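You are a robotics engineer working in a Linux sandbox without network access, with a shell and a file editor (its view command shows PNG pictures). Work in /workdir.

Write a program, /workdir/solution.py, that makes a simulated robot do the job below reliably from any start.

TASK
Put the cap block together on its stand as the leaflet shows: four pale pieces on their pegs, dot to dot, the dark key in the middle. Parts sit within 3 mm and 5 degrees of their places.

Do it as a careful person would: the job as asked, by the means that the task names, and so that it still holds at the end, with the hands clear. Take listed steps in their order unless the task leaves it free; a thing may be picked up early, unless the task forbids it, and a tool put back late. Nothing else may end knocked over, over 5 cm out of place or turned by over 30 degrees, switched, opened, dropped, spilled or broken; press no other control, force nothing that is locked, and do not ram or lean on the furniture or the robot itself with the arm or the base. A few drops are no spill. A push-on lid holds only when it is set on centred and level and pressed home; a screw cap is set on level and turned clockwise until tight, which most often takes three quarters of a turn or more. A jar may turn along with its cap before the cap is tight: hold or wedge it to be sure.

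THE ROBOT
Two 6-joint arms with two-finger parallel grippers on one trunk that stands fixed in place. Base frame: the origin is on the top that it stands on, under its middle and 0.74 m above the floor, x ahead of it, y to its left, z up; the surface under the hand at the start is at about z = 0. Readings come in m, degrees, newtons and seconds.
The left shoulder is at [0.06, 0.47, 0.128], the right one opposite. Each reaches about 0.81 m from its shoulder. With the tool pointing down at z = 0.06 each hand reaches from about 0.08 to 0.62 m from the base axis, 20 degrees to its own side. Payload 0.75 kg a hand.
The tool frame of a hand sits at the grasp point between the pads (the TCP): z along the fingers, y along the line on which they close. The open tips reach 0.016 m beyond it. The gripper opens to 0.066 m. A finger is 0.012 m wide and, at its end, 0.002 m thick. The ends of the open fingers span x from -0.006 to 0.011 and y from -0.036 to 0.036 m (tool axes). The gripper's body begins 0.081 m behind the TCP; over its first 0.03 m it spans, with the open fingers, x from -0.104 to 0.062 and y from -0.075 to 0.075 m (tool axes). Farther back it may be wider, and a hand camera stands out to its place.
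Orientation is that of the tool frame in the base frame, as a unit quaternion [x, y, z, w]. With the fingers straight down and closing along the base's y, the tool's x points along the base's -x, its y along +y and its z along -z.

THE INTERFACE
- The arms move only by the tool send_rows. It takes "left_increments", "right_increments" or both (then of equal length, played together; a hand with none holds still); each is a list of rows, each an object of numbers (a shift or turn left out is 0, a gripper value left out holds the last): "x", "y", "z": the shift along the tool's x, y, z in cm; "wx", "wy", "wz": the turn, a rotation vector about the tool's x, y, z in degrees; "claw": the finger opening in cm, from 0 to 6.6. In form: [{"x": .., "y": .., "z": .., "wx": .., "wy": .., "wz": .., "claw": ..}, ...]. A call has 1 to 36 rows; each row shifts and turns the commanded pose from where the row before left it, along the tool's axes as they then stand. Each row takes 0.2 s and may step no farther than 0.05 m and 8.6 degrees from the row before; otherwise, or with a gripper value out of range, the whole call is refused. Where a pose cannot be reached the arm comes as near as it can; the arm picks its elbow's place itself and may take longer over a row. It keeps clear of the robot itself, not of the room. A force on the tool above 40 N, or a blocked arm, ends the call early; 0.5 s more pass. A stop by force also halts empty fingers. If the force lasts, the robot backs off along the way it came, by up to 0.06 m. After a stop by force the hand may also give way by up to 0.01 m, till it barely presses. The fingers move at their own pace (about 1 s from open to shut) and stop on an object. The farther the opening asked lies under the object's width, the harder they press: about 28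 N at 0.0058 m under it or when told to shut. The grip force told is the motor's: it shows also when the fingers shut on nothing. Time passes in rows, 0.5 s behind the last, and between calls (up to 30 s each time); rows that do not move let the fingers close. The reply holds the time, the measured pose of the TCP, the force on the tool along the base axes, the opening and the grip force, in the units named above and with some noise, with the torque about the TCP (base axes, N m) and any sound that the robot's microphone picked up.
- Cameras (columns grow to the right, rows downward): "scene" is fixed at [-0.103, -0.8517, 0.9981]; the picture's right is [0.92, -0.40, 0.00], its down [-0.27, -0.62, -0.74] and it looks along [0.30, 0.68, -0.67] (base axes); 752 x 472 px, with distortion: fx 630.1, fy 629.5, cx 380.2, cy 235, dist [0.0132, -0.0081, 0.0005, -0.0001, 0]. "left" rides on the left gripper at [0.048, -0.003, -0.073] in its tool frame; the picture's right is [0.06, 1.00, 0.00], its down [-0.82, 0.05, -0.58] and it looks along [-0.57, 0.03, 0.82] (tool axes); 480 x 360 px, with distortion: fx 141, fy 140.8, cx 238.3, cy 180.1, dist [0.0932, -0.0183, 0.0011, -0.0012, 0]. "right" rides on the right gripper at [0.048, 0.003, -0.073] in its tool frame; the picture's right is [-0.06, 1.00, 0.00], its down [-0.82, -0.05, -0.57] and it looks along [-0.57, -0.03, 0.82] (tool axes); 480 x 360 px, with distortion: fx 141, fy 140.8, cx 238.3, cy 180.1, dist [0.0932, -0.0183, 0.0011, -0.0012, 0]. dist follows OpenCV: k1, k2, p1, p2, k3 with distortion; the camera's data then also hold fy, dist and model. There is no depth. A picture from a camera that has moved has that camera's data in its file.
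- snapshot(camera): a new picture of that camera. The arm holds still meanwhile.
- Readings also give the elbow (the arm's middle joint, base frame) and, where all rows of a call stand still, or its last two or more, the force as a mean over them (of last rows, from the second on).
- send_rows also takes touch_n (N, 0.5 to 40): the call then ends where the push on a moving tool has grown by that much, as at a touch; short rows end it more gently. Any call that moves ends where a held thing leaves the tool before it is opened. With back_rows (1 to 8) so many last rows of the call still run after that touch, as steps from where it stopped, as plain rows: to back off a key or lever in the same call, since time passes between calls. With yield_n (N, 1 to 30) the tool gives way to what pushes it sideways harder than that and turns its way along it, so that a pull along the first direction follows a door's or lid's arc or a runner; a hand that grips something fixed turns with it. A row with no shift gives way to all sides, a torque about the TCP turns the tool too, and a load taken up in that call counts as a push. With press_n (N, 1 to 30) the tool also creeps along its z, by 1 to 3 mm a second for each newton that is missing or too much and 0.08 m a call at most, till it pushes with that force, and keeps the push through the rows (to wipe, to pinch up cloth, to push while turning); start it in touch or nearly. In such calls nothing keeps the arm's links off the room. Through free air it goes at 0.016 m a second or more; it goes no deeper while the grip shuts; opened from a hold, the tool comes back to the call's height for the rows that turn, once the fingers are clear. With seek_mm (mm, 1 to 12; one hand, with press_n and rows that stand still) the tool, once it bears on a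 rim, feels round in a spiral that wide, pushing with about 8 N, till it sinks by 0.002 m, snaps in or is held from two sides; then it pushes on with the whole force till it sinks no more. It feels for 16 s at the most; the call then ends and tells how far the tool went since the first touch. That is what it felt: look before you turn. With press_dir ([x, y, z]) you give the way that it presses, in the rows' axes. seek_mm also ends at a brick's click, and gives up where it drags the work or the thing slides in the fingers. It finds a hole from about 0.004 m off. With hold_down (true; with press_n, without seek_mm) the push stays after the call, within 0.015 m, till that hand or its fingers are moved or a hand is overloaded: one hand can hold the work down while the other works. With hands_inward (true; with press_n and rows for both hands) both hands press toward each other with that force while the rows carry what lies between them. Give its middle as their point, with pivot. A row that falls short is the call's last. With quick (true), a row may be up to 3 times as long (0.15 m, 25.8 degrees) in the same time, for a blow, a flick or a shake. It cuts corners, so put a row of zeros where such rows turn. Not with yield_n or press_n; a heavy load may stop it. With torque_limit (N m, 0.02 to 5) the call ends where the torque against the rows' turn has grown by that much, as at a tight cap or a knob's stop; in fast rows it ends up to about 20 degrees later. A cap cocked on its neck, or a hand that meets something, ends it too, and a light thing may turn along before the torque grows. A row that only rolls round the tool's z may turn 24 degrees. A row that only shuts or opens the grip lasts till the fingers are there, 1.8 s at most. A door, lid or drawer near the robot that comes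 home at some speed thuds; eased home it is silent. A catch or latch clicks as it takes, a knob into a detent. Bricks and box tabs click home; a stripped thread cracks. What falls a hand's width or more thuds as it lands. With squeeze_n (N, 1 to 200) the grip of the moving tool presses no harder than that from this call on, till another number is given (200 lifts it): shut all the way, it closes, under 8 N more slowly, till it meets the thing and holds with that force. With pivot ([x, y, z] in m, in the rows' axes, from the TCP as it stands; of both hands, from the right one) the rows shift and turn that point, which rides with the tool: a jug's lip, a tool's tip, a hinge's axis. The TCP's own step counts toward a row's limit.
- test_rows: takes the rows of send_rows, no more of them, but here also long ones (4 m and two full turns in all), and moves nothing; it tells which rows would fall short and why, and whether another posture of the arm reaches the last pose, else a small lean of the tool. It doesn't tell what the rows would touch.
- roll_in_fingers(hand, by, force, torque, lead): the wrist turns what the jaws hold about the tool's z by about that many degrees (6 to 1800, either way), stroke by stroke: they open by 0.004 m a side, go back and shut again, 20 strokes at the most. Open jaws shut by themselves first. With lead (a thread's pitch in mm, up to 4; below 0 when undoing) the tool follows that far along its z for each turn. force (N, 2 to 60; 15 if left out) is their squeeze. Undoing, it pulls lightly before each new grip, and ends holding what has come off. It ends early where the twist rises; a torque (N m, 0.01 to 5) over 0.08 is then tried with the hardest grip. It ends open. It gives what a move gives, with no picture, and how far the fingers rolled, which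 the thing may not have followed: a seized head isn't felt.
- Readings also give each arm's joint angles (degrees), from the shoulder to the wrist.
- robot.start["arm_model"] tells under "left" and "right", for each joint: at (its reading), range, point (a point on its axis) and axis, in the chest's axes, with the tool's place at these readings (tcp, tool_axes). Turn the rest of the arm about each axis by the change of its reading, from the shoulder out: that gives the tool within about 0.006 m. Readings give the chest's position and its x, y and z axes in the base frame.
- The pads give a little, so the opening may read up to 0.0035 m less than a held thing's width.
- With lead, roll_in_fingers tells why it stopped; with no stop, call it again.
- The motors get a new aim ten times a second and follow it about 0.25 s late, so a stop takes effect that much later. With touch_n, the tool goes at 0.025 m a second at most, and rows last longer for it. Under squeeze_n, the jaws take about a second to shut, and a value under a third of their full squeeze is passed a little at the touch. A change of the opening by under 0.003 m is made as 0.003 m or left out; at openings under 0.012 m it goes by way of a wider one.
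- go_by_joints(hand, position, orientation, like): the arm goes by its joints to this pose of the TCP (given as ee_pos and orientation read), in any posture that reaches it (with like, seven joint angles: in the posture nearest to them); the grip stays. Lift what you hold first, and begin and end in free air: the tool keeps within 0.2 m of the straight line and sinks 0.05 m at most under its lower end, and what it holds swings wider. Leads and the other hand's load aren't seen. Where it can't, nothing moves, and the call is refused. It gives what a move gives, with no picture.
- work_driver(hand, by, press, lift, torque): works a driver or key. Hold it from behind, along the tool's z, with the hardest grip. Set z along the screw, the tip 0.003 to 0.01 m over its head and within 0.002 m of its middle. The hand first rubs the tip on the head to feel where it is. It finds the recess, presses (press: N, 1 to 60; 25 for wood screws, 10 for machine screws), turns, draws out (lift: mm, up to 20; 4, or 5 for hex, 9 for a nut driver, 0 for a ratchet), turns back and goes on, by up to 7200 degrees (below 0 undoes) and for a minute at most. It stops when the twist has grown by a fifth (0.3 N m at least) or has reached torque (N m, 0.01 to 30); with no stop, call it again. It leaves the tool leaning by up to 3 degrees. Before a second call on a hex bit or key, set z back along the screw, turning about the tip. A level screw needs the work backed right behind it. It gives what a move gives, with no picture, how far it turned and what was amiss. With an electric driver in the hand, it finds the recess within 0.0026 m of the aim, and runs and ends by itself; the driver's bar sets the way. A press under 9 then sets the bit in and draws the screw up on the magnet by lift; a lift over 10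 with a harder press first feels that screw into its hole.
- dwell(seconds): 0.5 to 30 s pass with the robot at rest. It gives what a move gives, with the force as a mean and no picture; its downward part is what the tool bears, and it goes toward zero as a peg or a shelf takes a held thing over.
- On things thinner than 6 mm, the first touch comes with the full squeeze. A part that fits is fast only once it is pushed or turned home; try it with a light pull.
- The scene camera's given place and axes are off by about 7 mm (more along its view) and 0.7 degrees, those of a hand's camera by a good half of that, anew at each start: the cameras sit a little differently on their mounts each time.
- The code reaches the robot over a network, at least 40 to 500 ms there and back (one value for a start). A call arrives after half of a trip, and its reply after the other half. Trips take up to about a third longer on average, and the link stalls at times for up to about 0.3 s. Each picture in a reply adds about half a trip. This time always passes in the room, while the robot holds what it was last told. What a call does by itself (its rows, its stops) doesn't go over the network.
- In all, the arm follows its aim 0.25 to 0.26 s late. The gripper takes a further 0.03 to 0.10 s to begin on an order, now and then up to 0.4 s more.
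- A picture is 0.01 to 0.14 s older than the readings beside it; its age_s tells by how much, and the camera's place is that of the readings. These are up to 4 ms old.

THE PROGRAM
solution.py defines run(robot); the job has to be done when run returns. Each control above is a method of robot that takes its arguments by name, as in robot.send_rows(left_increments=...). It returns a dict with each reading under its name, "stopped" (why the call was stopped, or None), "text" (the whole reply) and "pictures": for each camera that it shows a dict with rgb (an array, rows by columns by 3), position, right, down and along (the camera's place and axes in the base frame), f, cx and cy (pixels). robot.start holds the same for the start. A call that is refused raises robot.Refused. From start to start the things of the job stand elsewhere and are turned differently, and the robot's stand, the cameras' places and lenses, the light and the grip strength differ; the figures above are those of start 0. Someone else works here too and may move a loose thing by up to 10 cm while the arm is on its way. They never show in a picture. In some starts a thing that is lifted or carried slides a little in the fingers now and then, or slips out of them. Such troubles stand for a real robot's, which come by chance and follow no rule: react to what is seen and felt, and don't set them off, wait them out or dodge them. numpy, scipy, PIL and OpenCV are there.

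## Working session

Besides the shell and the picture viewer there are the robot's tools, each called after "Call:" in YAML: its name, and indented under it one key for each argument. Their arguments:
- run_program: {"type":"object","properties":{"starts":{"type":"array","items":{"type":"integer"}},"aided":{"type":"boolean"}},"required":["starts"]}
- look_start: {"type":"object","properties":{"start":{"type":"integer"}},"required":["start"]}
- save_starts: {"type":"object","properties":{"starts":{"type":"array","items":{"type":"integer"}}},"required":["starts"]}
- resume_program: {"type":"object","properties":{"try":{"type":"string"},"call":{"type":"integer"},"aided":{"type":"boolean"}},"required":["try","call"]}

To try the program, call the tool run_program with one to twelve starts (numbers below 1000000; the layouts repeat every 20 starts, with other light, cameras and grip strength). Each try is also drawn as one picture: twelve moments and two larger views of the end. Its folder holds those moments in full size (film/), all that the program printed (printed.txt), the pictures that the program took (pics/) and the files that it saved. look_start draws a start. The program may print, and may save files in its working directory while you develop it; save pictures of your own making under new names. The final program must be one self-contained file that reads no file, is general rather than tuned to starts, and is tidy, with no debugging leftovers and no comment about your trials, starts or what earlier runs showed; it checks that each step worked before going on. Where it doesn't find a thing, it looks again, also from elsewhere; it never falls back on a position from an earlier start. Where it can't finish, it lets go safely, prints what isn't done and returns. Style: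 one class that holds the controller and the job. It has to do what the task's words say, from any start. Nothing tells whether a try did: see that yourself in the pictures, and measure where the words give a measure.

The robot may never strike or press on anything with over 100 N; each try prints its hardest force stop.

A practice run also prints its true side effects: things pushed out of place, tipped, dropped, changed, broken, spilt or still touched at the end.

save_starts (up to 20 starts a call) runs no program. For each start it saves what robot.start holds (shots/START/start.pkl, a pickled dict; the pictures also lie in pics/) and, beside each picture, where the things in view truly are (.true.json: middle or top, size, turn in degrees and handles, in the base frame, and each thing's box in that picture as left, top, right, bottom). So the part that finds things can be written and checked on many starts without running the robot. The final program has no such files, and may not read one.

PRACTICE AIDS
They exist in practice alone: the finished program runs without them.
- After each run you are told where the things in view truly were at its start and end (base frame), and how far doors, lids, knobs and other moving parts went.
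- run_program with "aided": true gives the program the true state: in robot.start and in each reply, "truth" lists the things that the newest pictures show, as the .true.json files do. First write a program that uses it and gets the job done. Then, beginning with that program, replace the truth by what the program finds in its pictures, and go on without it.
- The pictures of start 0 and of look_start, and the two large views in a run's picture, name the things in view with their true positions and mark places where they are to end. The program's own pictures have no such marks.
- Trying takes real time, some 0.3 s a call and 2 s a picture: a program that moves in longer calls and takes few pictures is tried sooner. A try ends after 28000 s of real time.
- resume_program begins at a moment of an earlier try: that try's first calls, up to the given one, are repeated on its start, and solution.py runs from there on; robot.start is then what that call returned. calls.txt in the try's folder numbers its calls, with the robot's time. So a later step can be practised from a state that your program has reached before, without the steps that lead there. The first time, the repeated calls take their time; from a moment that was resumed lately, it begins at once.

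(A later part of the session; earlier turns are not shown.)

Call:
run_program:
  starts: [118,104,106,108,112,113,117,120]
  aided: true

```text
start 118: the program ran to its end; ended at 902 s after 436 calls; force stops 0; side effects: none; picture: runs/054_start118/film.png
truly, at the start (base frame, m): brow piece middle [0.112, 0.155, 0.044], turned -95.0 degrees; nape piece middle [0.29, -0.322, 0.043], turned -22.0 degrees; side piece middle [0.285, -0.222, 0.043], turned 82.0 degrees; side piece middle [0.337, 0.29, 0.043], turned -79.0 degrees; block key middle [0.402, 0.071, 0.044], turned 39.0 degrees; cap block leaflet middle [0.569, -0.021, 0.133], turned -93.0 degrees
truly, at the end (base frame, m): brow piece middle [0.177, -0.03, 0.094], turned -90.0 degrees; nape piece middle [0.293, -0.03, 0.093], turned -90.0 degrees; side piece middle [0.235, 0.022, 0.093], turned -90.0 degrees; side piece middle [0.235, -0.082, 0.093], turned -90.0 degrees; block key middle [0.236, -0.029, 0.094], turned -90.0 degrees
! DROP black side [ 185.15 -150.35  138.56] [-0.5  -0.23  0.84]
! DROP key [389.3   82.    99.97] [-0.44  0.31  0.84]
The cap block is together.
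cpu 145

start 104: the program ran to its end; ended at 1534 s after 667 calls; force stops 0; side effects: none; picture: runs/054_start104/film.png
truly, at the start (base frame, m): brow piece middle [0.297, 0.176, 0.044], turned -94.0 degrees; nape piece middle [0.314, -0.259, 0.043], turned -25.0 degrees; side piece middle [0.202, -0.12, 0.043], turned 69.0 degrees; side piece middle [0.393, 0.345, 0.043], turned 56.0 degrees; block key middle [0.453, 0.228, 0.044], turned -88.0 degrees; cap block leaflet middle [0.515, -0.077, 0.133], turned -94.0 degrees
truly, at the end (base frame, m): brow piece middle [0.227, 0.02, 0.094], turned -90.0 degrees; nape piece middle [0.342, 0.02, 0.093], turned -90.0 degrees; side piece middle [0.285, 0.073, 0.093], turned -90.0 degrees; side piece middle [0.285, -0.033, 0.093], turned -90.0 degrees; block key middle [0.284, 0.019, 0.094], turned -90.0 degrees
! DROP green side [255.97 119.5  155.08] [ 0.01 -0.01  1.  ]
! DROP black side [272.53 -67.58 148.  ] [ 0.01 -0.02  1.  ]
! DROP black side [280.23 -68.94 134.63] [ 0.01 -0.    1.  ]
The cap block is together.
cpu 239

start 106: the program ran to its end; ended at 1186 s after 488 calls; force stops 0; side effects: none; picture: runs/054_start106/film.png
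truly, at the start (base frame, m): brow piece middle [0.132, 0.116, 0.044], turned -76.0 degrees; nape piece middle [0.14, -0.192, 0.043], turned -40.0 degrees; side piece middle [0.313, -0.252, 0.043], turned 32.0 degrees; side piece middle [0.31, 0.003, 0.043], turned -174.0 degrees; block key middle [0.285, 0.168, 0.044], turned -144.0 degrees; cap block leaflet middle [0.522, 0.058, 0.133], turned -96.0 degrees
truly, at the end (base frame, m): brow piece middle [0.127, -0.03, 0.094], turned -90.0 degrees; nape piece middle [0.243, -0.03, 0.093], turned -90.0 degrees; side piece middle [0.185, 0.022, 0.093], turned -90.0 degrees; side piece middle [0.184, -0.082, 0.093], turned -90.0 degrees; block key middle [0.184, -0.03, 0.094], turned -90.0 degrees
! DROP nape [ 186.64 -137.34  138.3 ] [-0. -0.  1.]
! DROP black side [338.24  -2.87 160.35] [-0.29  0.54  0.79]
The cap block is together.
cpu 222

start 108: the program ran to its end; ended at 1209 s after 470 calls; force stops 0; side effects: none; picture: runs/054_start108/film.png
truly, at the start (base frame, m): brow piece middle [0.319, 0.146, 0.044], turned -34.0 degrees; nape piece middle [0.376, -0.356, 0.043], turned -49.0 degrees; side piece middle [0.272, -0.235, 0.043], turned 99.0 degrees; side piece middle [0.271, 0.282, 0.043], turned 120.0 degrees; block key middle [0.4, 0.038, 0.044], turned 164.0 degrees; cap block leaflet middle [0.633, -0.068, 0.133], turned -94.0 degrees
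truly, at the end (base frame, m): brow piece middle [0.227, -0.08, 0.094], turned -90.0 degrees; nape piece middle [0.343, -0.08, 0.093], turned -90.0 degrees; side piece middle [0.285, -0.027, 0.093], turned -90.0 degrees; side piece middle [0.285, -0.132, 0.093], turned -90.0 degrees; block key middle [0.285, -0.079, 0.094], turned -90.0 degrees
! DROP key [401.26  34.81  72.58] [-0.04  0.03  1.  ]
! DROP key [361.89   4.35 167.11] [0.01 0.21 0.98]
! DROP key [179.67  38.57  76.79] [0.01 0.   1.  ]
The cap block is together.
cpu 146

start 112: the program ran to its end; ended at 765 s after 348 calls; force stops 0; side effects: none; picture: runs/054_start112/film.png
truly, at the start (base frame, m): brow piece middle [0.229, 0.214, 0.044], turned -43.0 degrees; nape piece middle [0.328, -0.289, 0.043], turned -54.0 degrees; side piece middle [0.274, -0.17, 0.043], turned -82.0 degrees; side piece middle [0.372, 0.13, 0.043], turned 151.0 degrees; block key middle [0.367, -0.074, 0.044], turned -22.0 degrees; cap block leaflet middle [0.559, -0.111, 0.133], turned -88.0 degrees
truly, at the end (base frame, m): brow piece middle [0.177, 0.02, 0.094], turned -90.0 degrees; nape piece middle [0.293, 0.02, 0.093], turned -90.0 degrees; side piece middle [0.234, 0.072, 0.093], turned -90.0 degrees; side piece middle [0.235, -0.032, 0.093], turned -90.0 degrees; block key middle [0.099, -0.015, 0.022], turned 178.0 degrees
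! DROP green side [241.01  95.02 133.79] [-0.  0.  1.]
! DROP key [ 335.81 -108.62   71.02] [0. 0. 1.]
! DROP key [225.45 -99.7  209.96] [-0.65 -0.02  0.76]
Not done: there is no way to take hold of the key.
Not in the block: key.
cpu 136

start 113: the program ran to its end; ended at 756 s after 346 calls; force stops 0; side effects: none; picture: runs/054_start113/film.png
truly, at the start (base frame, m): brow piece middle [0.244, 0.213, 0.044], turned -109.0 degrees; nape piece middle [0.307, -0.224, 0.043], turned -38.0 degrees; side piece middle [0.294, -0.053, 0.043], turned -74.0 degrees; side piece middle [0.485, 0.33, 0.043], turned 105.0 degrees; block key middle [0.385, 0.219, 0.044], turned 7.0 degrees; cap block leaflet middle [0.63, -0.014, 0.133], turned -100.0 degrees
truly, at the end (base frame, m): brow piece middle [0.277, 0.07, 0.094], turned -90.0 degrees; nape piece middle [0.392, 0.07, 0.093], turned -90.0 degrees; side piece middle [0.335, 0.123, 0.093], turned -90.0 degrees; side piece middle [0.334, 0.018, 0.093], turned -90.0 degrees; block key middle [0.335, 0.071, 0.094], turned -90.0 degrees
! DROP brow [249.83 156.06 166.02] [ 0.51 -0.17  0.84]
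! DROP nape [146.53  55.91  87.89] [ 0.53 -0.01  0.85]
! DROP key [320.83 212.84 133.51] [0.01 0.01 1.  ]
The cap block is together.
cpu 116

start 117: the program ran to its end; ended at 682 s after 319 calls; force stops 0; side effects: none; picture: runs/054_start117/film.png
truly, at the start (base frame, m): brow piece middle [0.165, 0.036, 0.044], turned -80.0 degrees; nape piece middle [0.186, -0.306, 0.043], turned 22.0 degrees; side piece middle [0.497, -0.313, 0.043], turned 6.0 degrees; side piece middle [0.357, 0.223, 0.043], turned -106.0 degrees; block key middle [0.417, 0.351, 0.044], turned -136.0 degrees; cap block leaflet middle [0.612, 0.025, 0.133], turned -90.0 degrees
truly, at the end (base frame, m): brow piece middle [0.227, -0.08, 0.094], turned -90.0 degrees; nape piece middle [0.343, -0.08, 0.093], turned -90.0 degrees; side piece middle [0.285, -0.027, 0.093], turned -90.0 degrees; side piece middle [0.284, -0.133, 0.093], turned -90.0 degrees; block key middle [0.286, -0.079, 0.094], turned -90.0 degrees
! DROP nape [335.62 -86.98 144.59] [-0.01 -0.02  1.  ]
! DROP key [183.95  36.71  74.34] [0. 0. 1.]
! DROP key [290.15 -72.78 131.95] [0.01 0.01 1.  ]
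The cap block is together.
cpu 88

start 120: the program ran to its end; ended at 1062 s after 446 calls; force stops 0; side effects: none; picture: runs/054_start120/film.png
truly, at the start (base frame, m): brow piece middle [0.185, 0.204, 0.044], turned -63.0 degrees; nape piece middle [0.223, -0.235, 0.043], turned -3.0 degrees; side piece middle [0.442, 0.098, 0.043], turned 10.0 degrees; side piece middle [0.379, 0.379, 0.043], turned -37.0 degrees; block key middle [0.496, 0.238, 0.044], turned 10.0 degrees; cap block leaflet middle [0.65, -0.102, 0.133], turned -90.0 degrees
truly, at the end (base frame, m): brow piece middle [0.277, 0.02, 0.094], turned -90.0 degrees; nape piece middle [0.393, 0.02, 0.093], turned -90.0 degrees; side piece middle [0.335, 0.072, 0.093], turned -90.0 degrees; side piece middle [0.335, -0.032, 0.093], turned -90.0 degrees; block key middle [0.334, 0.02, 0.094], turned -90.0 degrees
! DROP black side [163.71   1.42 140.29] [0.04 0.55 0.84]
! DROP key [501.29 230.68 102.11] [ 0.18 -0.51  0.84]
The cap block is together.
cpu 123
```

```bash
cd /workdir; ls; cat build.sh; wc -l src/*.py; ls runs | tail -20
```

```text
build.sh
dev
pics
runs
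sab.sh
shots
solution.py
src
src_v1
src_v2
src_v3
src_v4
start0
v
#!/bin/bash
cd /workdir
if [ "$1" = final ]; then cat src/[a-d]_*.py > solution.py; else cat src/[a-d]_*.py dev/dbg.py > solution.py; fi
python3 -c "import ast;ast.parse(open('/workdir/solution.py').read())" && wc -l solution.py
  480 src/a_head.py
  364 src/b_vision.py
  366 src/c_motion.py
  377 src/d_job.py
 1587 total
049_start103
049_start105
049_start107
049_start110
049_start114
049_start115
049_start116
049_start118
050_start107
051_start103
052_start114
053_start104
054_start104
054_start106
054_start108
054_start112
054_start113
054_start117
054_start118
054_start120
```

```bash
cd /workdir; cat src/a_head.py src/b_vision.py
```

```text
"""Puts the cap block together: brow, nape, both sides and then the key.

One Kalman filter holds the arms' calibration and the poses of the stand and the pieces. Every
picture corrects it, by matching the outlines of the known shapes. All pieces are described in
the frame of the finished block (origin in the middle of the stand's top, x toward the nape, y
toward the green dot), so a piece is home when its frame coincides with the stand's.
"""
import heapq
from collections import Counter
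from contextlib import suppress
from functools import lru_cache
from itertools import chain, islice, product
from types import SimpleNamespace

import cv2
import numpy as np
from scipy.spatial import ConvexHull
from scipy.spatial.transform import Rotation

DEG = np.pi / 180
PIECES = ("brow", "nape", "green side", "black side", "key")
THINGS = ("stand",) + PIECES
SIDE = {"left": 1, "right": -1}

# The block and its stand (m).
HEIGHT = 0.08732
HALF_WIDTH = 0.0246
SLOT_FOOT, SLOT_SLOPE = 0.0182, 0.0985
STAND_TOP = 0.05
PEG_TOP = 0.015
LEAFLET = np.array([(x, y, z) for x, z in ((0, 0), (0.134, 0.265), (0.193, 0)) for y in (-0.21, 0.21)])

# The directions in a piece's frame that can point down after it has fallen over.
FALLEN = {"brow": [(0, 1, 0), (0, -1, 0), (1, 0, SLOT_SLOPE), (-0.93, 0, 0.37)],
          "nape": [(0, 1, 0), (0, -1, 0), (-1, 0, SLOT_SLOPE), (0.88, 0, 0.47)],
          "green side": [(0, -1, 0), (0, 0.98, 0.18)],
          "black side": [(0, 1, 0), (0, -0.98, 0.18)],
          "key": [(0, 1, 0), (1, 0, -SLOT_SLOPE), (0.02, 0, 1)]}

# The arms.
JOINT_RANGE = DEG * np.array([[-60, 170], [-98, 66], [24, 172], [-170, 170], [8, 122], [-170, 170]])
FOLDED = 155 * DEG  # With the elbow bent farther, a low hand meets the arm's own base.
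UPPER_ARM, FOREARM, HAND_LENGTH = np.array([0.0596, 0, 0.3]), 0.3, 0.1997
OPEN = 0.066
LATTICE = 0.02
UP = np.array([0.0, 0.0, 1.0])
DOWN = np.diag([-1.0, 1.0, -1.0])
SAG = DEG * np.array([0, -1.0, -0.45, 0, 0, 0])
FRICTION = DEG * np.array([0.13, 0.6, 0.38, 0.15, 0.15, 0.15])

# Where the fingers hold each piece (x, z), and where it waits before it is let down into its place.
GRIP_POINT = {"brow": (-0.055, 0.047), "nape": (0.053, 0.047), "green side": (0, 0.05), "black side": (0, 0.05),
              "key": (0, 0.08)}
STAGING = {"brow": (0, 0, 0.04), "nape": (0, 0, 0.04), "green side": (0, 0.022, 0.04),
           "black side": (0, -0.022, 0.04), "key": (0, 0, HEIGHT + 0.022)}

# Ways for a hand to look at a point: distance (m), and the tool's lean, slant and roll (degrees).
VIEWS = ((0.25, 10, 0, 0), (0.22, 20, 25, 75), (0.22, 5, 0, 140), (0.22, 40, 0, 0), (0.22, 20, -25, -75),
         (0.22, 20, -25, 0), (0.22, 20, 25, 0), (0.22, 10, 0, -140), (0.25, 30, 0, 90), (0.25, 30, 0, -90))
MOVES = 80

# Six filter states belong to each of these: a hand's joint offsets, or a frame's turn and shift.
STATES = ([hand + part for hand in SIDE for part in ("", " base", " camera")]
          + ["scene camera"] + list(THINGS))
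SLOT = {name: slice(6 * i, 6 * i + 6) for i, name in enumerate(STATES)}


def turn(x=0.0, y=0.0, z=0.0):
    return cv2.Rodrigues(np.array([x, y, z], float))[0]


def turn_vector(matrix):
    return Rotation.from_matrix(matrix[:3, :3]).as_rotvec()


def pose(rotation=np.eye(3), position=(0, 0, 0)):
    result = np.eye(4)
    result[:3, :3], result[:3, 3] = rotation, position
    return result


def shift(x=0.0, y=0.0, z=0.0):
    return pose(position=(x, y, z))


def invert(frame):
    return pose(frame[:3, :3].T, -frame[:3, :3].T @ frame[:3, 3])


def apply(frame, points):
    return np.asarray(points) @ frame[:3, :3].T + frame[:3, 3]


def unit(vectors):
    return vectors / np.maximum(np.linalg.norm(vectors, axis=-1, keepdims=True), 1e-12)


def spread(degrees, millimetres):
    """Variances of a frame's turn and shift."""
    return np.diag(np.r_[np.ones(3) * degrees * DEG, np.ones(3) * millimetres / 1000] ** 2)


def on_table(degrees, millimetres):
    """Variances of a thing that can only turn and slide on the table."""
    return spread(np.array([0.02, 0.02, degrees]), np.array([millimetres, millimetres, 0.1]))


def about(point, vector):
    """A turn about an axis through a point."""
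    return pose(turn(*vector), point) @ shift(*-np.asarray(point))


def resting(place):
    """Whether a piece stands upright on the table."""
    return tilt(place) < 0.5 * DEG and abs(place[2, 3]) < 0.002


def lying(place):
    return tilt(place) > 45 * DEG


def tilt(place):
    return np.arccos(np.clip(place[2, 2], -1, 1))


def arm_frames(hand, joints):
    """Tool pose at these joint angles, and the twist that each joint gives."""
    swivel = np.array([0.0, 0.0, -SIDE[hand]])
    hinge = np.array([0.0, 1.0, 0.0])
    links = ((0.06, 0.47 * SIDE[hand], 0.128), 0, UPPER_ARM, (0, 0, FOREARM), 0, 0)
    frame, twists = np.eye(4), []
    for link, axis, angle in zip(links, (swivel, hinge, hinge, swivel, hinge, swivel), joints):
        frame = frame @ pose(turn(*axis * angle), link)
        axis = frame[:3, :3] @ axis
        twists.append(np.r_[axis, np.cross(frame[:3, 3], axis)])
    return frame @ shift(z=HAND_LENGTH), np.array(twists).T


def arm_joints(hand, tool):
    """Joint angles for a tool pose; out of reach, the elbow comes out straight."""
    wrist = apply(tool, (0, 0, -HAND_LENGTH)) - (0.06, 0.47 * SIDE[hand], 0.128)
    upper, crook = np.linalg.norm(UPPER_ARM), np.arctan2(UPPER_ARM[0], UPPER_ARM[2])
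    bend = np.arccos(np.clip((wrist @ wrist - upper ** 2 - FOREARM ** 2) / (2 * upper * FOREARM), -1, 1))
    waist = np.arctan2(wrist[1], wrist[0])
    shoulder = (np.arctan2(np.hypot(*wrist[:2]), wrist[2]) - crook
                - np.arctan2(FOREARM * np.sin(bend), upper + FOREARM * np.cos(bend)))
    rest = (turn(z=waist) @ turn(y=shoulder + bend + crook)).T @ tool[:3, :3]
    sign = -SIDE[hand]
    return np.array([sign * waist, shoulder, bend + crook, sign * np.arctan2(rest[1, 2], rest[0, 2]),
                     np.arccos(np.clip(rest[2, 2], -1, 1)), sign * np.arctan2(rest[2, 1], -rest[2, 0])])


def reachable(joints):
    return bool(np.all((joints > JOINT_RANGE[:, 0]) & (joints < JOINT_RANGE[:, 1])))


def gap(first, second):
    """Distance and angle between two poses."""
    return np.linalg.norm(first[:3, 3] - second[:3, 3]), np.linalg.norm(turn_vector(invert(first) @ second))


def sweep(first, second):
    """About how far the hand's outermost points move between two poses."""
    length, angle = gap(first, second)
    return max(length, 0.12 * angle)


def rows_between(start, end):
    """Rows that take the commanded pose from one place to the next within the step limits."""
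    length, angle = gap(start, end)
    count = int(max(length / 0.045, angle / (8 * DEG))) + 1
    step = invert(start) @ end
    spin = turn_vector(step) / count
    return [dict(zip(("x", "y", "z", "wx", "wy", "wz"),
                     np.r_[100 * turn(*-spin * i) @ step[:3, 3] / count, spin / DEG].tolist()))
            for i in range(count)]


def finger_points(opening):
    """Points on both fingers, in the tool's frame."""
    return np.array([(0.002 + x * min(0.006 + 0.3 * back, 0.025), side * (opening / 2 + y * (0.003 + 0.36 * back)),
                      0.016 - back)
                     for back, x, y, side in product(np.linspace(0, 0.08, 9), (-1, 0, 1), (0, 1), (-1, 1))])


def body_points():
    """Points on the gripper's rail, its two camera housings and the wrist, in the tool's frame."""
    rail = product((-0.027, 0, 0.027), np.linspace(-0.076, 0.076, 9), (-0.081, -0.125))
    front = product((0.045, 0.064), (-0.02, 0, 0.02), (-0.07, -0.1))
    back = product((-0.05, -0.08, -0.106), (-0.026, 0, 0.026), (-0.098, -0.14))
    return np.r_[list(rail), list(front), list(back), ring(0.05, 0.05, -0.17, 8), ring(0.05, 0.05, -0.22, 8)]


def leaning(ahead, forward, sideways, roll):
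    """Axes of a tool that points down, with its back end leaning ahead and to the left (degrees)."""
    axes = np.c_[ahead, np.cross(UP, ahead), UP]
    return axes @ turn(-sideways * DEG, forward * DEG) @ DOWN @ turn(z=roll * DEG)


def cut(points, plane):
    """Corners of a convex body's part behind the plane (normal, offset)."""
    triangles = ConvexHull(points).simplices
    height = points @ plane[:3] + plane[3]
    a, b = triangles.ravel(), np.roll(triangles, 1, axis=1).ravel()
    a, b = a[height[a] * height[b] < 0], b[height[a] * height[b] < 0]
    share = (height[a] / (height[a] - height[b]))[:, None]
    points = np.r_[points[height <= 0], points[a] + share * (points[b] - points[a])]
    return points[ConvexHull(points).vertices]


def solid(corners, normals=np.empty((0, 3))):
    """Planes that enclose these points closely."""
    directions = [d for d in product((-1, -0.4, 0, 0.4, 1), repeat=3) if np.abs(d).max() == 1]
    normals = unit(np.r_[directions, normals])
    return np.c_[normals, -(corners @ normals.T).max(0)]


def distance(planes, points):
    """Lower bound of each point's distance from a solid; negative inside."""
    return (points @ planes[:, :3].T + planes[:, 3]).max(-1)


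def ring(a, b, z=0.0, count=32):
    angles = np.arange(count) * 2 * np.pi / count
    return np.c_[a * np.cos(angles), b * np.sin(angles), np.full(count, z)]


def robot_solids():
    """The robot's mast and the feet of its arms."""
    mast = np.r_[ring(0.055, 0.055), ring(0.055, 0.055, 0.1), ring(0.05, 0.05, 0.6) - (0.15, 0, 0)]
    foot = np.r_[ring(0.1, 0.1), ring(0.06, 0.06, 0.13), ring(0.04, 0.04, 0.05) - (0.16, 0, 0)]
    return [solid(mast)] + [solid(foot + (0.06, 0.47 * side, 0)) for side in SIDE.values()]


def remoteness(point):
    """0 in the middle of the table that both arms reach, 1 at the rim of the safe area."""
    return np.hypot((point[0] - 0.27) / 0.23, point[1] / 0.42)


def dot(colour, centre, normal, radius):
    normal = unit(np.array(normal, float))
    across = np.linalg.svd(normal[None])[2][1:]
    return SimpleNamespace(colour=colour, centre=np.array(centre), normal=normal, radius=radius,
                           corners=centre + ring(radius, radius)[:, :2] @ across)


def make_grips(name, corners):
    """Tool poses in a piece's frame, across its flat sides; each with a cost for being off its middle."""
    places = [(0, 0)] if name == "key" else product((0, 0.012, -0.012), [0])
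    if "side" in name:
        places = product((0, 0.015, -0.015, 0.028, -0.028, 0.04, -0.04), (0, 0.007, 0.014))
    grips = []
    for along, up in places:
        x, z = np.add(GRIP_POINT[name], (along, up))
        across = corners[(np.abs(corners[:, 0] - x) < 0.008) & (corners[:, 2] > z - 0.016), 1]
        point, cost = (x, (across.min() + across.max()) / 2, z), (along / 0.026) ** 2 + (up / 0.01) ** 2
        grips += [SimpleNamespace(tool=pose(turn(y=lean * DEG) @ turn(z=flip) @ DOWN, point),
                                  cost=cost, firm=cost < 1.8, steep=abs(lean) > 50)
                  for lean, flip in product(np.linspace(-69, 69, 19), (0, np.pi))]
    return grips


def laid(shape, down):
    """Pose of a piece that rests on the table at the origin, with this direction of it pointing down."""
    down = unit(np.array(down, float))
    rotation = turn(*unit(np.cross(UP, down)) * np.arccos(-down[2]))
    return pose(rotation, np.r_[-(rotation @ shape.centre)[:2], -(shape.corners @ rotation[2]).min()])


def stood(shape, place):
    """The pose on the table of a piece that is about upright."""
    return pose(turn(z=turn_vector(place)[2]), apply(place, shape.centre * (1, 1, 0)) * (1, 1, 0)) @ shape.upright


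def make_shapes():
    """The stand's top and the five pieces, which are cut from one dome."""
    level, angle = np.meshgrid(np.sin(np.linspace(0, np.pi / 2, 24)), np.arange(96) * np.pi / 48)
    radius = (1 - level ** 3.539) ** (1 / 2.566)
    dome = np.stack([0.09532 * radius * np.cos(angle) - 0.00612 * level - 0.00037 * level ** 2,
                     0.07797 * radius * np.sin(angle) * (1 + 0.0434 * np.cos(angle)),
                     HEIGHT * level], -1).reshape(-1, 3)
    strip = [(0, 1, 0, -HALF_WIDTH), (0, -1, 0, -HALF_WIDTH)]
    cuts = {"brow": strip + [(1, 0, SLOT_SLOPE, SLOT_FOOT)],
            "nape": strip + [(-1, 0, SLOT_SLOPE, SLOT_FOOT)],
            "green side": [(0, -1, 0, HALF_WIDTH)],
            "black side": [(0, 1, 0, HALF_WIDTH)],
            "key": strip + [(s, 0, -SLOT_SLOPE, 0.0003 - SLOT_FOOT) for s in (1, -1)]}
    dots = {"brow": [dot("red", (-0.0777, 0, 0.0709), (-0.62, 0, 0.79), 0.0064)],
            "nape": [dot("blue", (0.0679, 0, 0.071), (0.57, 0, 0.82), 0.0064)],
            "green side": [dot("green", (-0.0053, 0.05925, 0.0712), (0, 0.67, 0.74), 0.0064)],
            "black side": [dot("black", (-0.0053, -0.05925, 0.0712), (0, -0.67, 0.74), 0.0064)],
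            "key": []}
    joint_gaps = {"brow": (0, 0, 0), "nape": (0.001, 0, 0), "green side": (0.0005, 0.0006, 0),
                  "black side": (0.0005, -0.0006, 0), "key": (0.0005, 0, 0)}
    top = ring(0.10665, 0.08965, -0.0012)
    shapes = {"stand": SimpleNamespace(
        corners=top, centre=np.zeros(3), paint="grey", planes=solid(np.r_[top, top - (0, 0, 0.012)]),
        bulk=solid(np.r_[top, top - (0, 0, STAND_TOP), ring(0.085, 0.065, PEG_TOP)]), upright=shift(z=STAND_TOP),
        dots=[dot(colour, (x, y, 0.0), (0, 0, 1), 0.0045) for colour, x, y in
              (("red", -0.1016, 0), ("blue", 0.1016, 0), ("green", 0, 0.0847), ("black", 0, -0.0847))])}
    for name in PIECES:
        corners, planes = dome, np.array(cuts[name], float)
        for plane in planes:
            corners = cut(corners, plane)
        corners = corners + joint_gaps[name]
        for mark in dots[name]:
            mark.centre, mark.corners = mark.centre + joint_gaps[name], mark.corners + joint_gaps[name]
        planes = solid(corners, planes[:, :3])
        low, high = corners.min(0), corners.max(0)
        grid = np.array(list(product(*(np.linspace(a, b, int((b - a) / 0.015) + 2) for a, b in zip(low, high)))))
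        skin = np.r_[corners[np.unique((corners @ planes[:, :3].T).argmax(0))],
                     grid[np.abs(distance(planes, grid) + 0.002) < 0.003]]
        shape = shapes[name] = SimpleNamespace(
            corners=corners, centre=(low + high) / 2, planes=planes, skin=skin, dots=dots[name],
            paint="dark" if name == "key" else "pale", grips=make_grips(name, corners))
        shape.upright, shape.fallen = laid(shape, -UP), [laid(shape, down) for down in FALLEN[name]]
    key = shapes["key"]
    key.mouth = key.corners[key.corners[:, 2] > 0.9 * HEIGHT] * (1.025, 1.04, 1)
    return shapes


def camera_pose(picture):
    u, _, vt = np.linalg.svd(np.array([picture["right"], picture["down"], picture["along"]], float).T)
    return pose(u @ vt, picture["position"])


def make_view(camera, picture):
    """A picture with its lens, balanced colours and a mask for each paint."""
    rgb = np.asarray(picture["rgb"], np.float32)
    smooth = cv2.GaussianBlur(rgb, (0, 0), 0.7) + 4
    total = smooth.sum(2)
< truncated lines 332-602 >
...00, 250), (75, 250)]) * (out, 1)
                cv2.fillPoly(view.covered, [np.int32(finger)], 1)
            view.covered = cv2.dilate(view.covered, np.ones((17, 17)))
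        return view

    def in_sight(self, view, name, points, pixels, on_outline):
        """Which of a thing's points no finger hides, and no other thing hides or blends with."""
        free = sample(view.covered, pixels)[:, 0] == 0
        if view.camera in SIDE:
            across = apply(invert(self.where(view.camera)), points)[:, 1]
            free |= np.abs(across) < self.opening(view.camera) / 2 + 0.004
        eye = self.where(view.camera + " camera")[:3, 3]
        free &= entry_depth(self.fixtures[0], eye, points, -0.02) > 1
        for other in set(self.known()) - {name}:
            inward, shape = invert(self.where(other)), self.shapes[other]
            blends = on_outline and shape.paint == self.shapes[name].paint
            depth = entry_depth(shape.planes, apply(inward, eye), apply(inward, points), 0.002 if blends else -0.001)
            free &= depth > (1e6 if blends else 1)
        return free

    def visible_dots(self, view, name):
        """A thing's dots that face the camera, each with its pixel and its radius in pixels."""
        place, result = self.where(name), []
        local = invert(self.where(view.camera + " camera")) @ place
        for mark in self.shapes[name].dots:
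            centre = apply(local, mark.centre)
            if centre[2] > 0.02 and local[:3, :3] @ mark.normal @ unit(centre) < -0.35:
                pixel = to_pixels(view, centre[None, :2] / centre[2])
                inside = np.all((pixel > 2) & (pixel < np.array(view.covered.shape[::-1]) - 3))
                if inside and self.in_sight(view, name, apply(place, mark.centre[None]), pixel, False)[0]:
                    result.append((mark, pixel, mark.radius * view.f / centre[2]))
        return result

    def traced(self, name):
        """The corners whose outline shows: of the seated key, only its top with the dark joints round it."""
        shape = self.shapes[name]
        return shape.mouth if name == "key" and self.parent[name] == "stand" else shape.corners

    def match(self, view, name, limit):
        """Compares a thing's outline with the picture: misses in pixels, their noise and their gradients."""
        shape = self.shapes[name]
        (camera, camera_twists), (place, twists) = self.frame(view.camera + " camera"), self.frame(name)
        twists, local, mask = twists - camera_twists, invert(camera) @ place, view.masks[shape.paint]
        parts = [(self.traced(name), mask, True)]
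        if limit <= 4:
            parts += [(mark.corners, 1 - mask, False) for mark, _, size in self.visible_dots(view, name) if size > 4]
        result = SimpleNamespace(misses=[], noise=[], gradients=[], tested=0, hits=0, near=0, seen=0.0, reach=0.0)
        for corners, mask, on_outline in parts:
            line = outline(view, apply(local, corners))
            if line is None or not line.inside.any():
                continue
            points, depth = apply(camera, line.points), line.points[:, 2]
            usable = line.inside & self.in_sight(view, name, points, line.pixels, on_outline)
            if shape.paint == "dark":
                usable &= sample(view.balanced, line.pixels - 2 * line.outward)[:, 0].max(1) > 26
            if not usable.any():
                continue
            push = np.c_[line.normals, -(line.normals * line.rays).sum(1)] * (line.scale / depth)[:, None]
            push = push @ camera[:3, :3].T
            gradients = np.c_[np.cross(points, push), push] @ twists
            doubt = np.sqrt(((gradients[usable] @ self.covariance) * gradients[usable]).sum(1).mean())
            reach = min(limit, max(3.0, 3 * doubt))
            misses, found = find_edges(view, mask, line.pixels, line.outward, reach, on_outline and name != "stand")
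            misses += 0.12 if shape.paint == "dark" else -0.1
            found &= usable & (sample(view.covered, line.pixels + line.outward * misses[:, None])[:, 0]
                               <= sample(view.covered, line.pixels)[:, 0])
            noise = np.hypot(max(0.4, (reach - 2) / 3), 0.0002 * line.scale / depth)
            result.misses.append(misses[found])
            result.noise.append(noise[found])
            result.gradients.append(gradients[found])
            result.tested += usable.sum()
            result.hits += (found & (np.abs(misses) < 2.5 * noise)).sum()
            result.near += (found & (np.abs(misses) < 5 * noise)).sum()
            if on_outline:
                result.seen, result.reach = usable.mean(), reach
        result.share, result.agrees = result.hits / max(result.tested, 1), result.near > 0.6 * result.tested
        return result

    def fit(self, view, names, state=None):
        """Corrects the belief by a picture, from coarse to fine, and tells how well each thing matched."""
        values, identity = dict(self.value), np.eye(len(self.covariance))
        state = np.zeros(len(identity)) if state is None else state
        limit, fine_rounds, covariance = 40.0, 0, self.covariance
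        while True:
            self.correct(values, state)
            matches = {name: self.match(view, name, limit) for name in names}
            if fine_rounds == 2 or not any(m.misses for m in matches.values()):
                self.covariance = (covariance + covariance.T) / 2
                return matches
            misses, noise, gradients = (np.concatenate(sum((getattr(m, key) for m in matches.values()), []))
                                        for key in ("misses", "noise", "gradients"))
            wanted = misses + gradients @ state
            for _ in range(4):
                weighted = gradients.T / (noise ** 2 + (wanted - gradients @ state) ** 2)
                covariance = np.linalg.solve(identity + self.covariance @ weighted @ gradients, self.covariance)
                state = covariance @ weighted @ wanted
            fine_rounds += limit <= 3
            limit = max(3.0, 0.72 * max(m.reach for m in matches.values()))

    def fit_widely(self, view, names, tries):
        """Fits from several starting points within the uncertainty, until all the things match."""
        before, best = self.belief(), None
        for attempt in range(tries):
            state = self.random.multivariate_normal(np.zeros(len(before[2])), before[2], check_valid="ignore")
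            self.restore(before)
            matches = self.fit(view, names, state * (attempt > 0))
            hits, tested = (sum(getattr(m, key) for m in matches.values()) for key in ("hits", "tested"))
            if best is None or hits > best[0]:
                best = hits, self.belief(), matches
            if hits >= 0.7 * tested:
                break
        self.restore(best[1])
        return best[2]

    def guesses(self, view, name, stances):
        """Poses in these stances at which a thing would explain an unclaimed patch of its paint, best first."""
        shape, camera = self.shapes[name], self.where(view.camera + " camera")
        inward, unknown = invert(camera), view.covered.copy()
        for other in set(self.known()) - self.doubted - {name}:
            line = outline(view, apply(inward @ self.where(other), self.traced(other)))
            if line and (self.shapes[other].paint == shape.paint or self.parent[other] in SIDE):
                cv2.fillPoly(unknown, [np.int32(line.pixels + 2 * line.outward)], 1)
        image = np.where(unknown > 0, np.float32(0.5), view.masks[shape.paint])
        patches = cv2.morphologyEx(np.uint8(image == 1), cv2.MORPH_OPEN, np.ones((3, 3)))
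        _, _, boxes, middles = cv2.connectedComponentsWithStats(patches)

        def guess(pixel, stance):
            for _ in range(2):
                ray = camera[:3, :3] @ to_ray(view, pixel)
                x, y, _ = camera[:3, 3] + ray * (apply(stance, shape.centre)[2] - camera[2, 3]) / min(ray[2], -1e-6)
                place = shift(x, y) @ stance
                line = -0.1 < x < 0.7 and abs(y) < 0.6 and outline(view, apply(inward @ place, shape.corners))
                score, move = slide(image, line.pixels) if line else (0, 0)
                if score < 0.35:
                    return 0, None
                pixel = pixel + move
            return score, place

        found = []
        for pixel, stance in product(middles[1:][boxes[1:, 4] > 50], stances):
            scores, places = zip(*(guess(pixel, pose(turn(z=yaw * DEG)) @ stance) for yaw in range(0, 360, 15)))
            peaks = (scores > np.roll(scores, 1)) & (scores >= np.roll(scores, -1))
            found += [(scores[index], places[index]) for index in np.flatnonzero(peaks)]
        return [place for _, place in sorted(found, key=lambda item: -item[0])]

    def hypotheses(self, view, name):
        """Where a thing may be, as (parent, pose, variance, how odd that would be), the likeliest kinds first."""
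        shape, anyhow = self.shapes[name], spread(15, 15)
        upright = self.guesses(view, name, [shape.upright])
        yield from ((None, place, on_table(10, 12), 0.0) for place in upright[:8])
        if name == "stand" or name not in self.value or "stand" not in self.value:
            return
        stand = self.where("stand")
        if name in self.offered:
            yield "stand", pose(), spread(0.3, 0.5), 0.0
        fallen = self.guesses(view, name, shape.fallen)
        yield from ((None, place, on_table(10, 12) + spread(2, 1), 0.1) for place in fallen[:12])
        raised = self.guesses(view, name, [shift(z=STAND_TOP + 0.01) @ s for s in [shape.upright] + shape.fallen])
        raised = [place for place in raised if np.linalg.norm((apply(place, shape.centre) - stand[:3, 3])[:2]) < 0.13]
        stuck = [stand @ shift(z=height) for height in (PEG_TOP, 0.05, HEIGHT)]
        yield from ((None, place, anyhow, 0.3) for place in upright[:4] + fallen[:8] + raised[:6] + stuck)

    def search(self, view, name):
        """Looks for a thing all over the picture; the belief changes only if it is found."""
        before, best, lost = self.belief(), (0, None, 0), name in self.value
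        for parent, place, variance, oddity in self.hypotheses(view, name):
            if oddity and best[2] > 0.9:
                break
            self.assume(name, parent, place, variance)
            match = self.fit(view, [name])[name]
            right = [colour_name(sample(view.balanced, pixel)[0, 0]) == mark.colour
                     for mark, pixel, _ in self.visible_dots(view, name)]
            identified = np.mean(right) > 0.6 if right else lost or name == "key"
            shown = match.tested >= 30 if parent else match.seen > 0.45
            possible = parent or name == "stand" or self.room(name, self.where(name)) > -0.01 - 0.01 * self.raised(name)
            score = (3 * match.share - 2 - oddity) * match.tested
            if identified and shown and possible and match.share > 0.7 + oddity / 2 and score > best[0]:
                best = score, self.belief(), match.share * (oddity == 0)
            self.restore(before)
        if best[1]:
            self.restore(best[1])
            self.doubted.discard(name)
            self.key_evidence *= name != "key"
        return bool(best[1])

    def refit(self, view, name):
        """Fits a piece that matches poorly both as it was and as if shifted; tells whether either holds."""
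        before, held = self.belief(), self.parent[name] in SIDE
        best, belief = self.fit(view, [name])[name], self.belief()
        for scale in (1, 3) if held else (1,) if best.seen > 0.3 and not self.parent[name] else ():
            self.restore(before)
            self.loosen(name, spread(4 * scale, 4 * scale) if held else on_table(4, 5))
            shifted = self.fit_widely(view, [name], 8 if held else 1)[name]
            if shifted.share > max(best.share + 0.12, 0.65) and shifted.hits > best.hits:
                best, belief = shifted, self.belief()
            if best.share > 0.75:
                break
        agrees = best.agrees and (self.parent[name] or resting(self.value[name])
                                  or best.share > (0.66 if name == "key" else 0.75))
        self.restore(belief if agrees else before)
        return agrees

    def weigh_key(self, view):
        """Weighs which way round the key is, from the slight slope of its top."""
        before, place = self.belief(), self.value["key"]
        places, costs = (place, place @ about(self.shapes["key"].centre, np.pi * UP)), []
        for guess in places:
            self.assume("key", None, guess, on_table(1, 1))
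            match = self.fit(view, ["key"])["key"]
            costs.append(np.log1p((np.concatenate(match.misses + [[1.0]]) / 0.4) ** 2).mean() * match.tested)
            self.restore(before)
        self.key_evidence += costs[1] - costs[0]
        if self.key_evidence < 0:
            self.value["key"], self.key_evidence = places[1], -self.key_evidence

    def observe(self, camera):
        """Takes a picture and updates the belief; returns the things that it confirms."""
        view = self.view = self.take_view(camera)
        if camera in SIDE and self.held(camera):
            self.loosen(self.held(camera), spread(0.2, 0.2))
        before, names = self.belief(), [name for name in self.known() if name not in self.doubted]
        uncalibrated = camera in SIDE and np.diag(self.covariance)[SLOT[camera]].max() > (2 * DEG) ** 2
        matches = self.fit_widely(view, names, 12 if uncalibrated else 1)
        shown = [name for name in names if matches[name].tested >= 15]
        suspects = [name for name in shown if matches[name].share < (0.5 if name == "stand" else 0.85)]
        if suspects:
            self.restore(before)
            self.fit(view, [name for name in names if name not in suspects])
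        strays = [name for name in suspects if name == "stand" or not self.refit(view, name)]
        confirmed = set(shown) - set(strays)
        gone = [name for name in strays if camera in SIDE and not uncalibrated and name in PIECES
                and not self.parent[name] and matches[name].seen > (0.4 if resting(self.value[name]) else 0.7)]
        self.doubted |= {name for name in gone if gap(self.where(name), self.where(camera))[0] < 0.35}
        for name in THINGS:
            if (name in self.doubted or name in gone or name not in self.value) and self.search(view, name):
                confirmed.add(name)
        for name in confirmed & set(PIECES):
            place = self.where(name)
            if not (self.parent[name] or resting(place)) and tilt(place) < 3 * DEG and self.lowest(name) < 0.003:
                self.assume(name, None, stood(self.shapes[name], place), on_table(2, 2))
        if camera in SIDE and "key" in confirmed and resting(self.where("key")) and not self.parent["key"]:
            self.weigh_key(view)
        return confirmed
```

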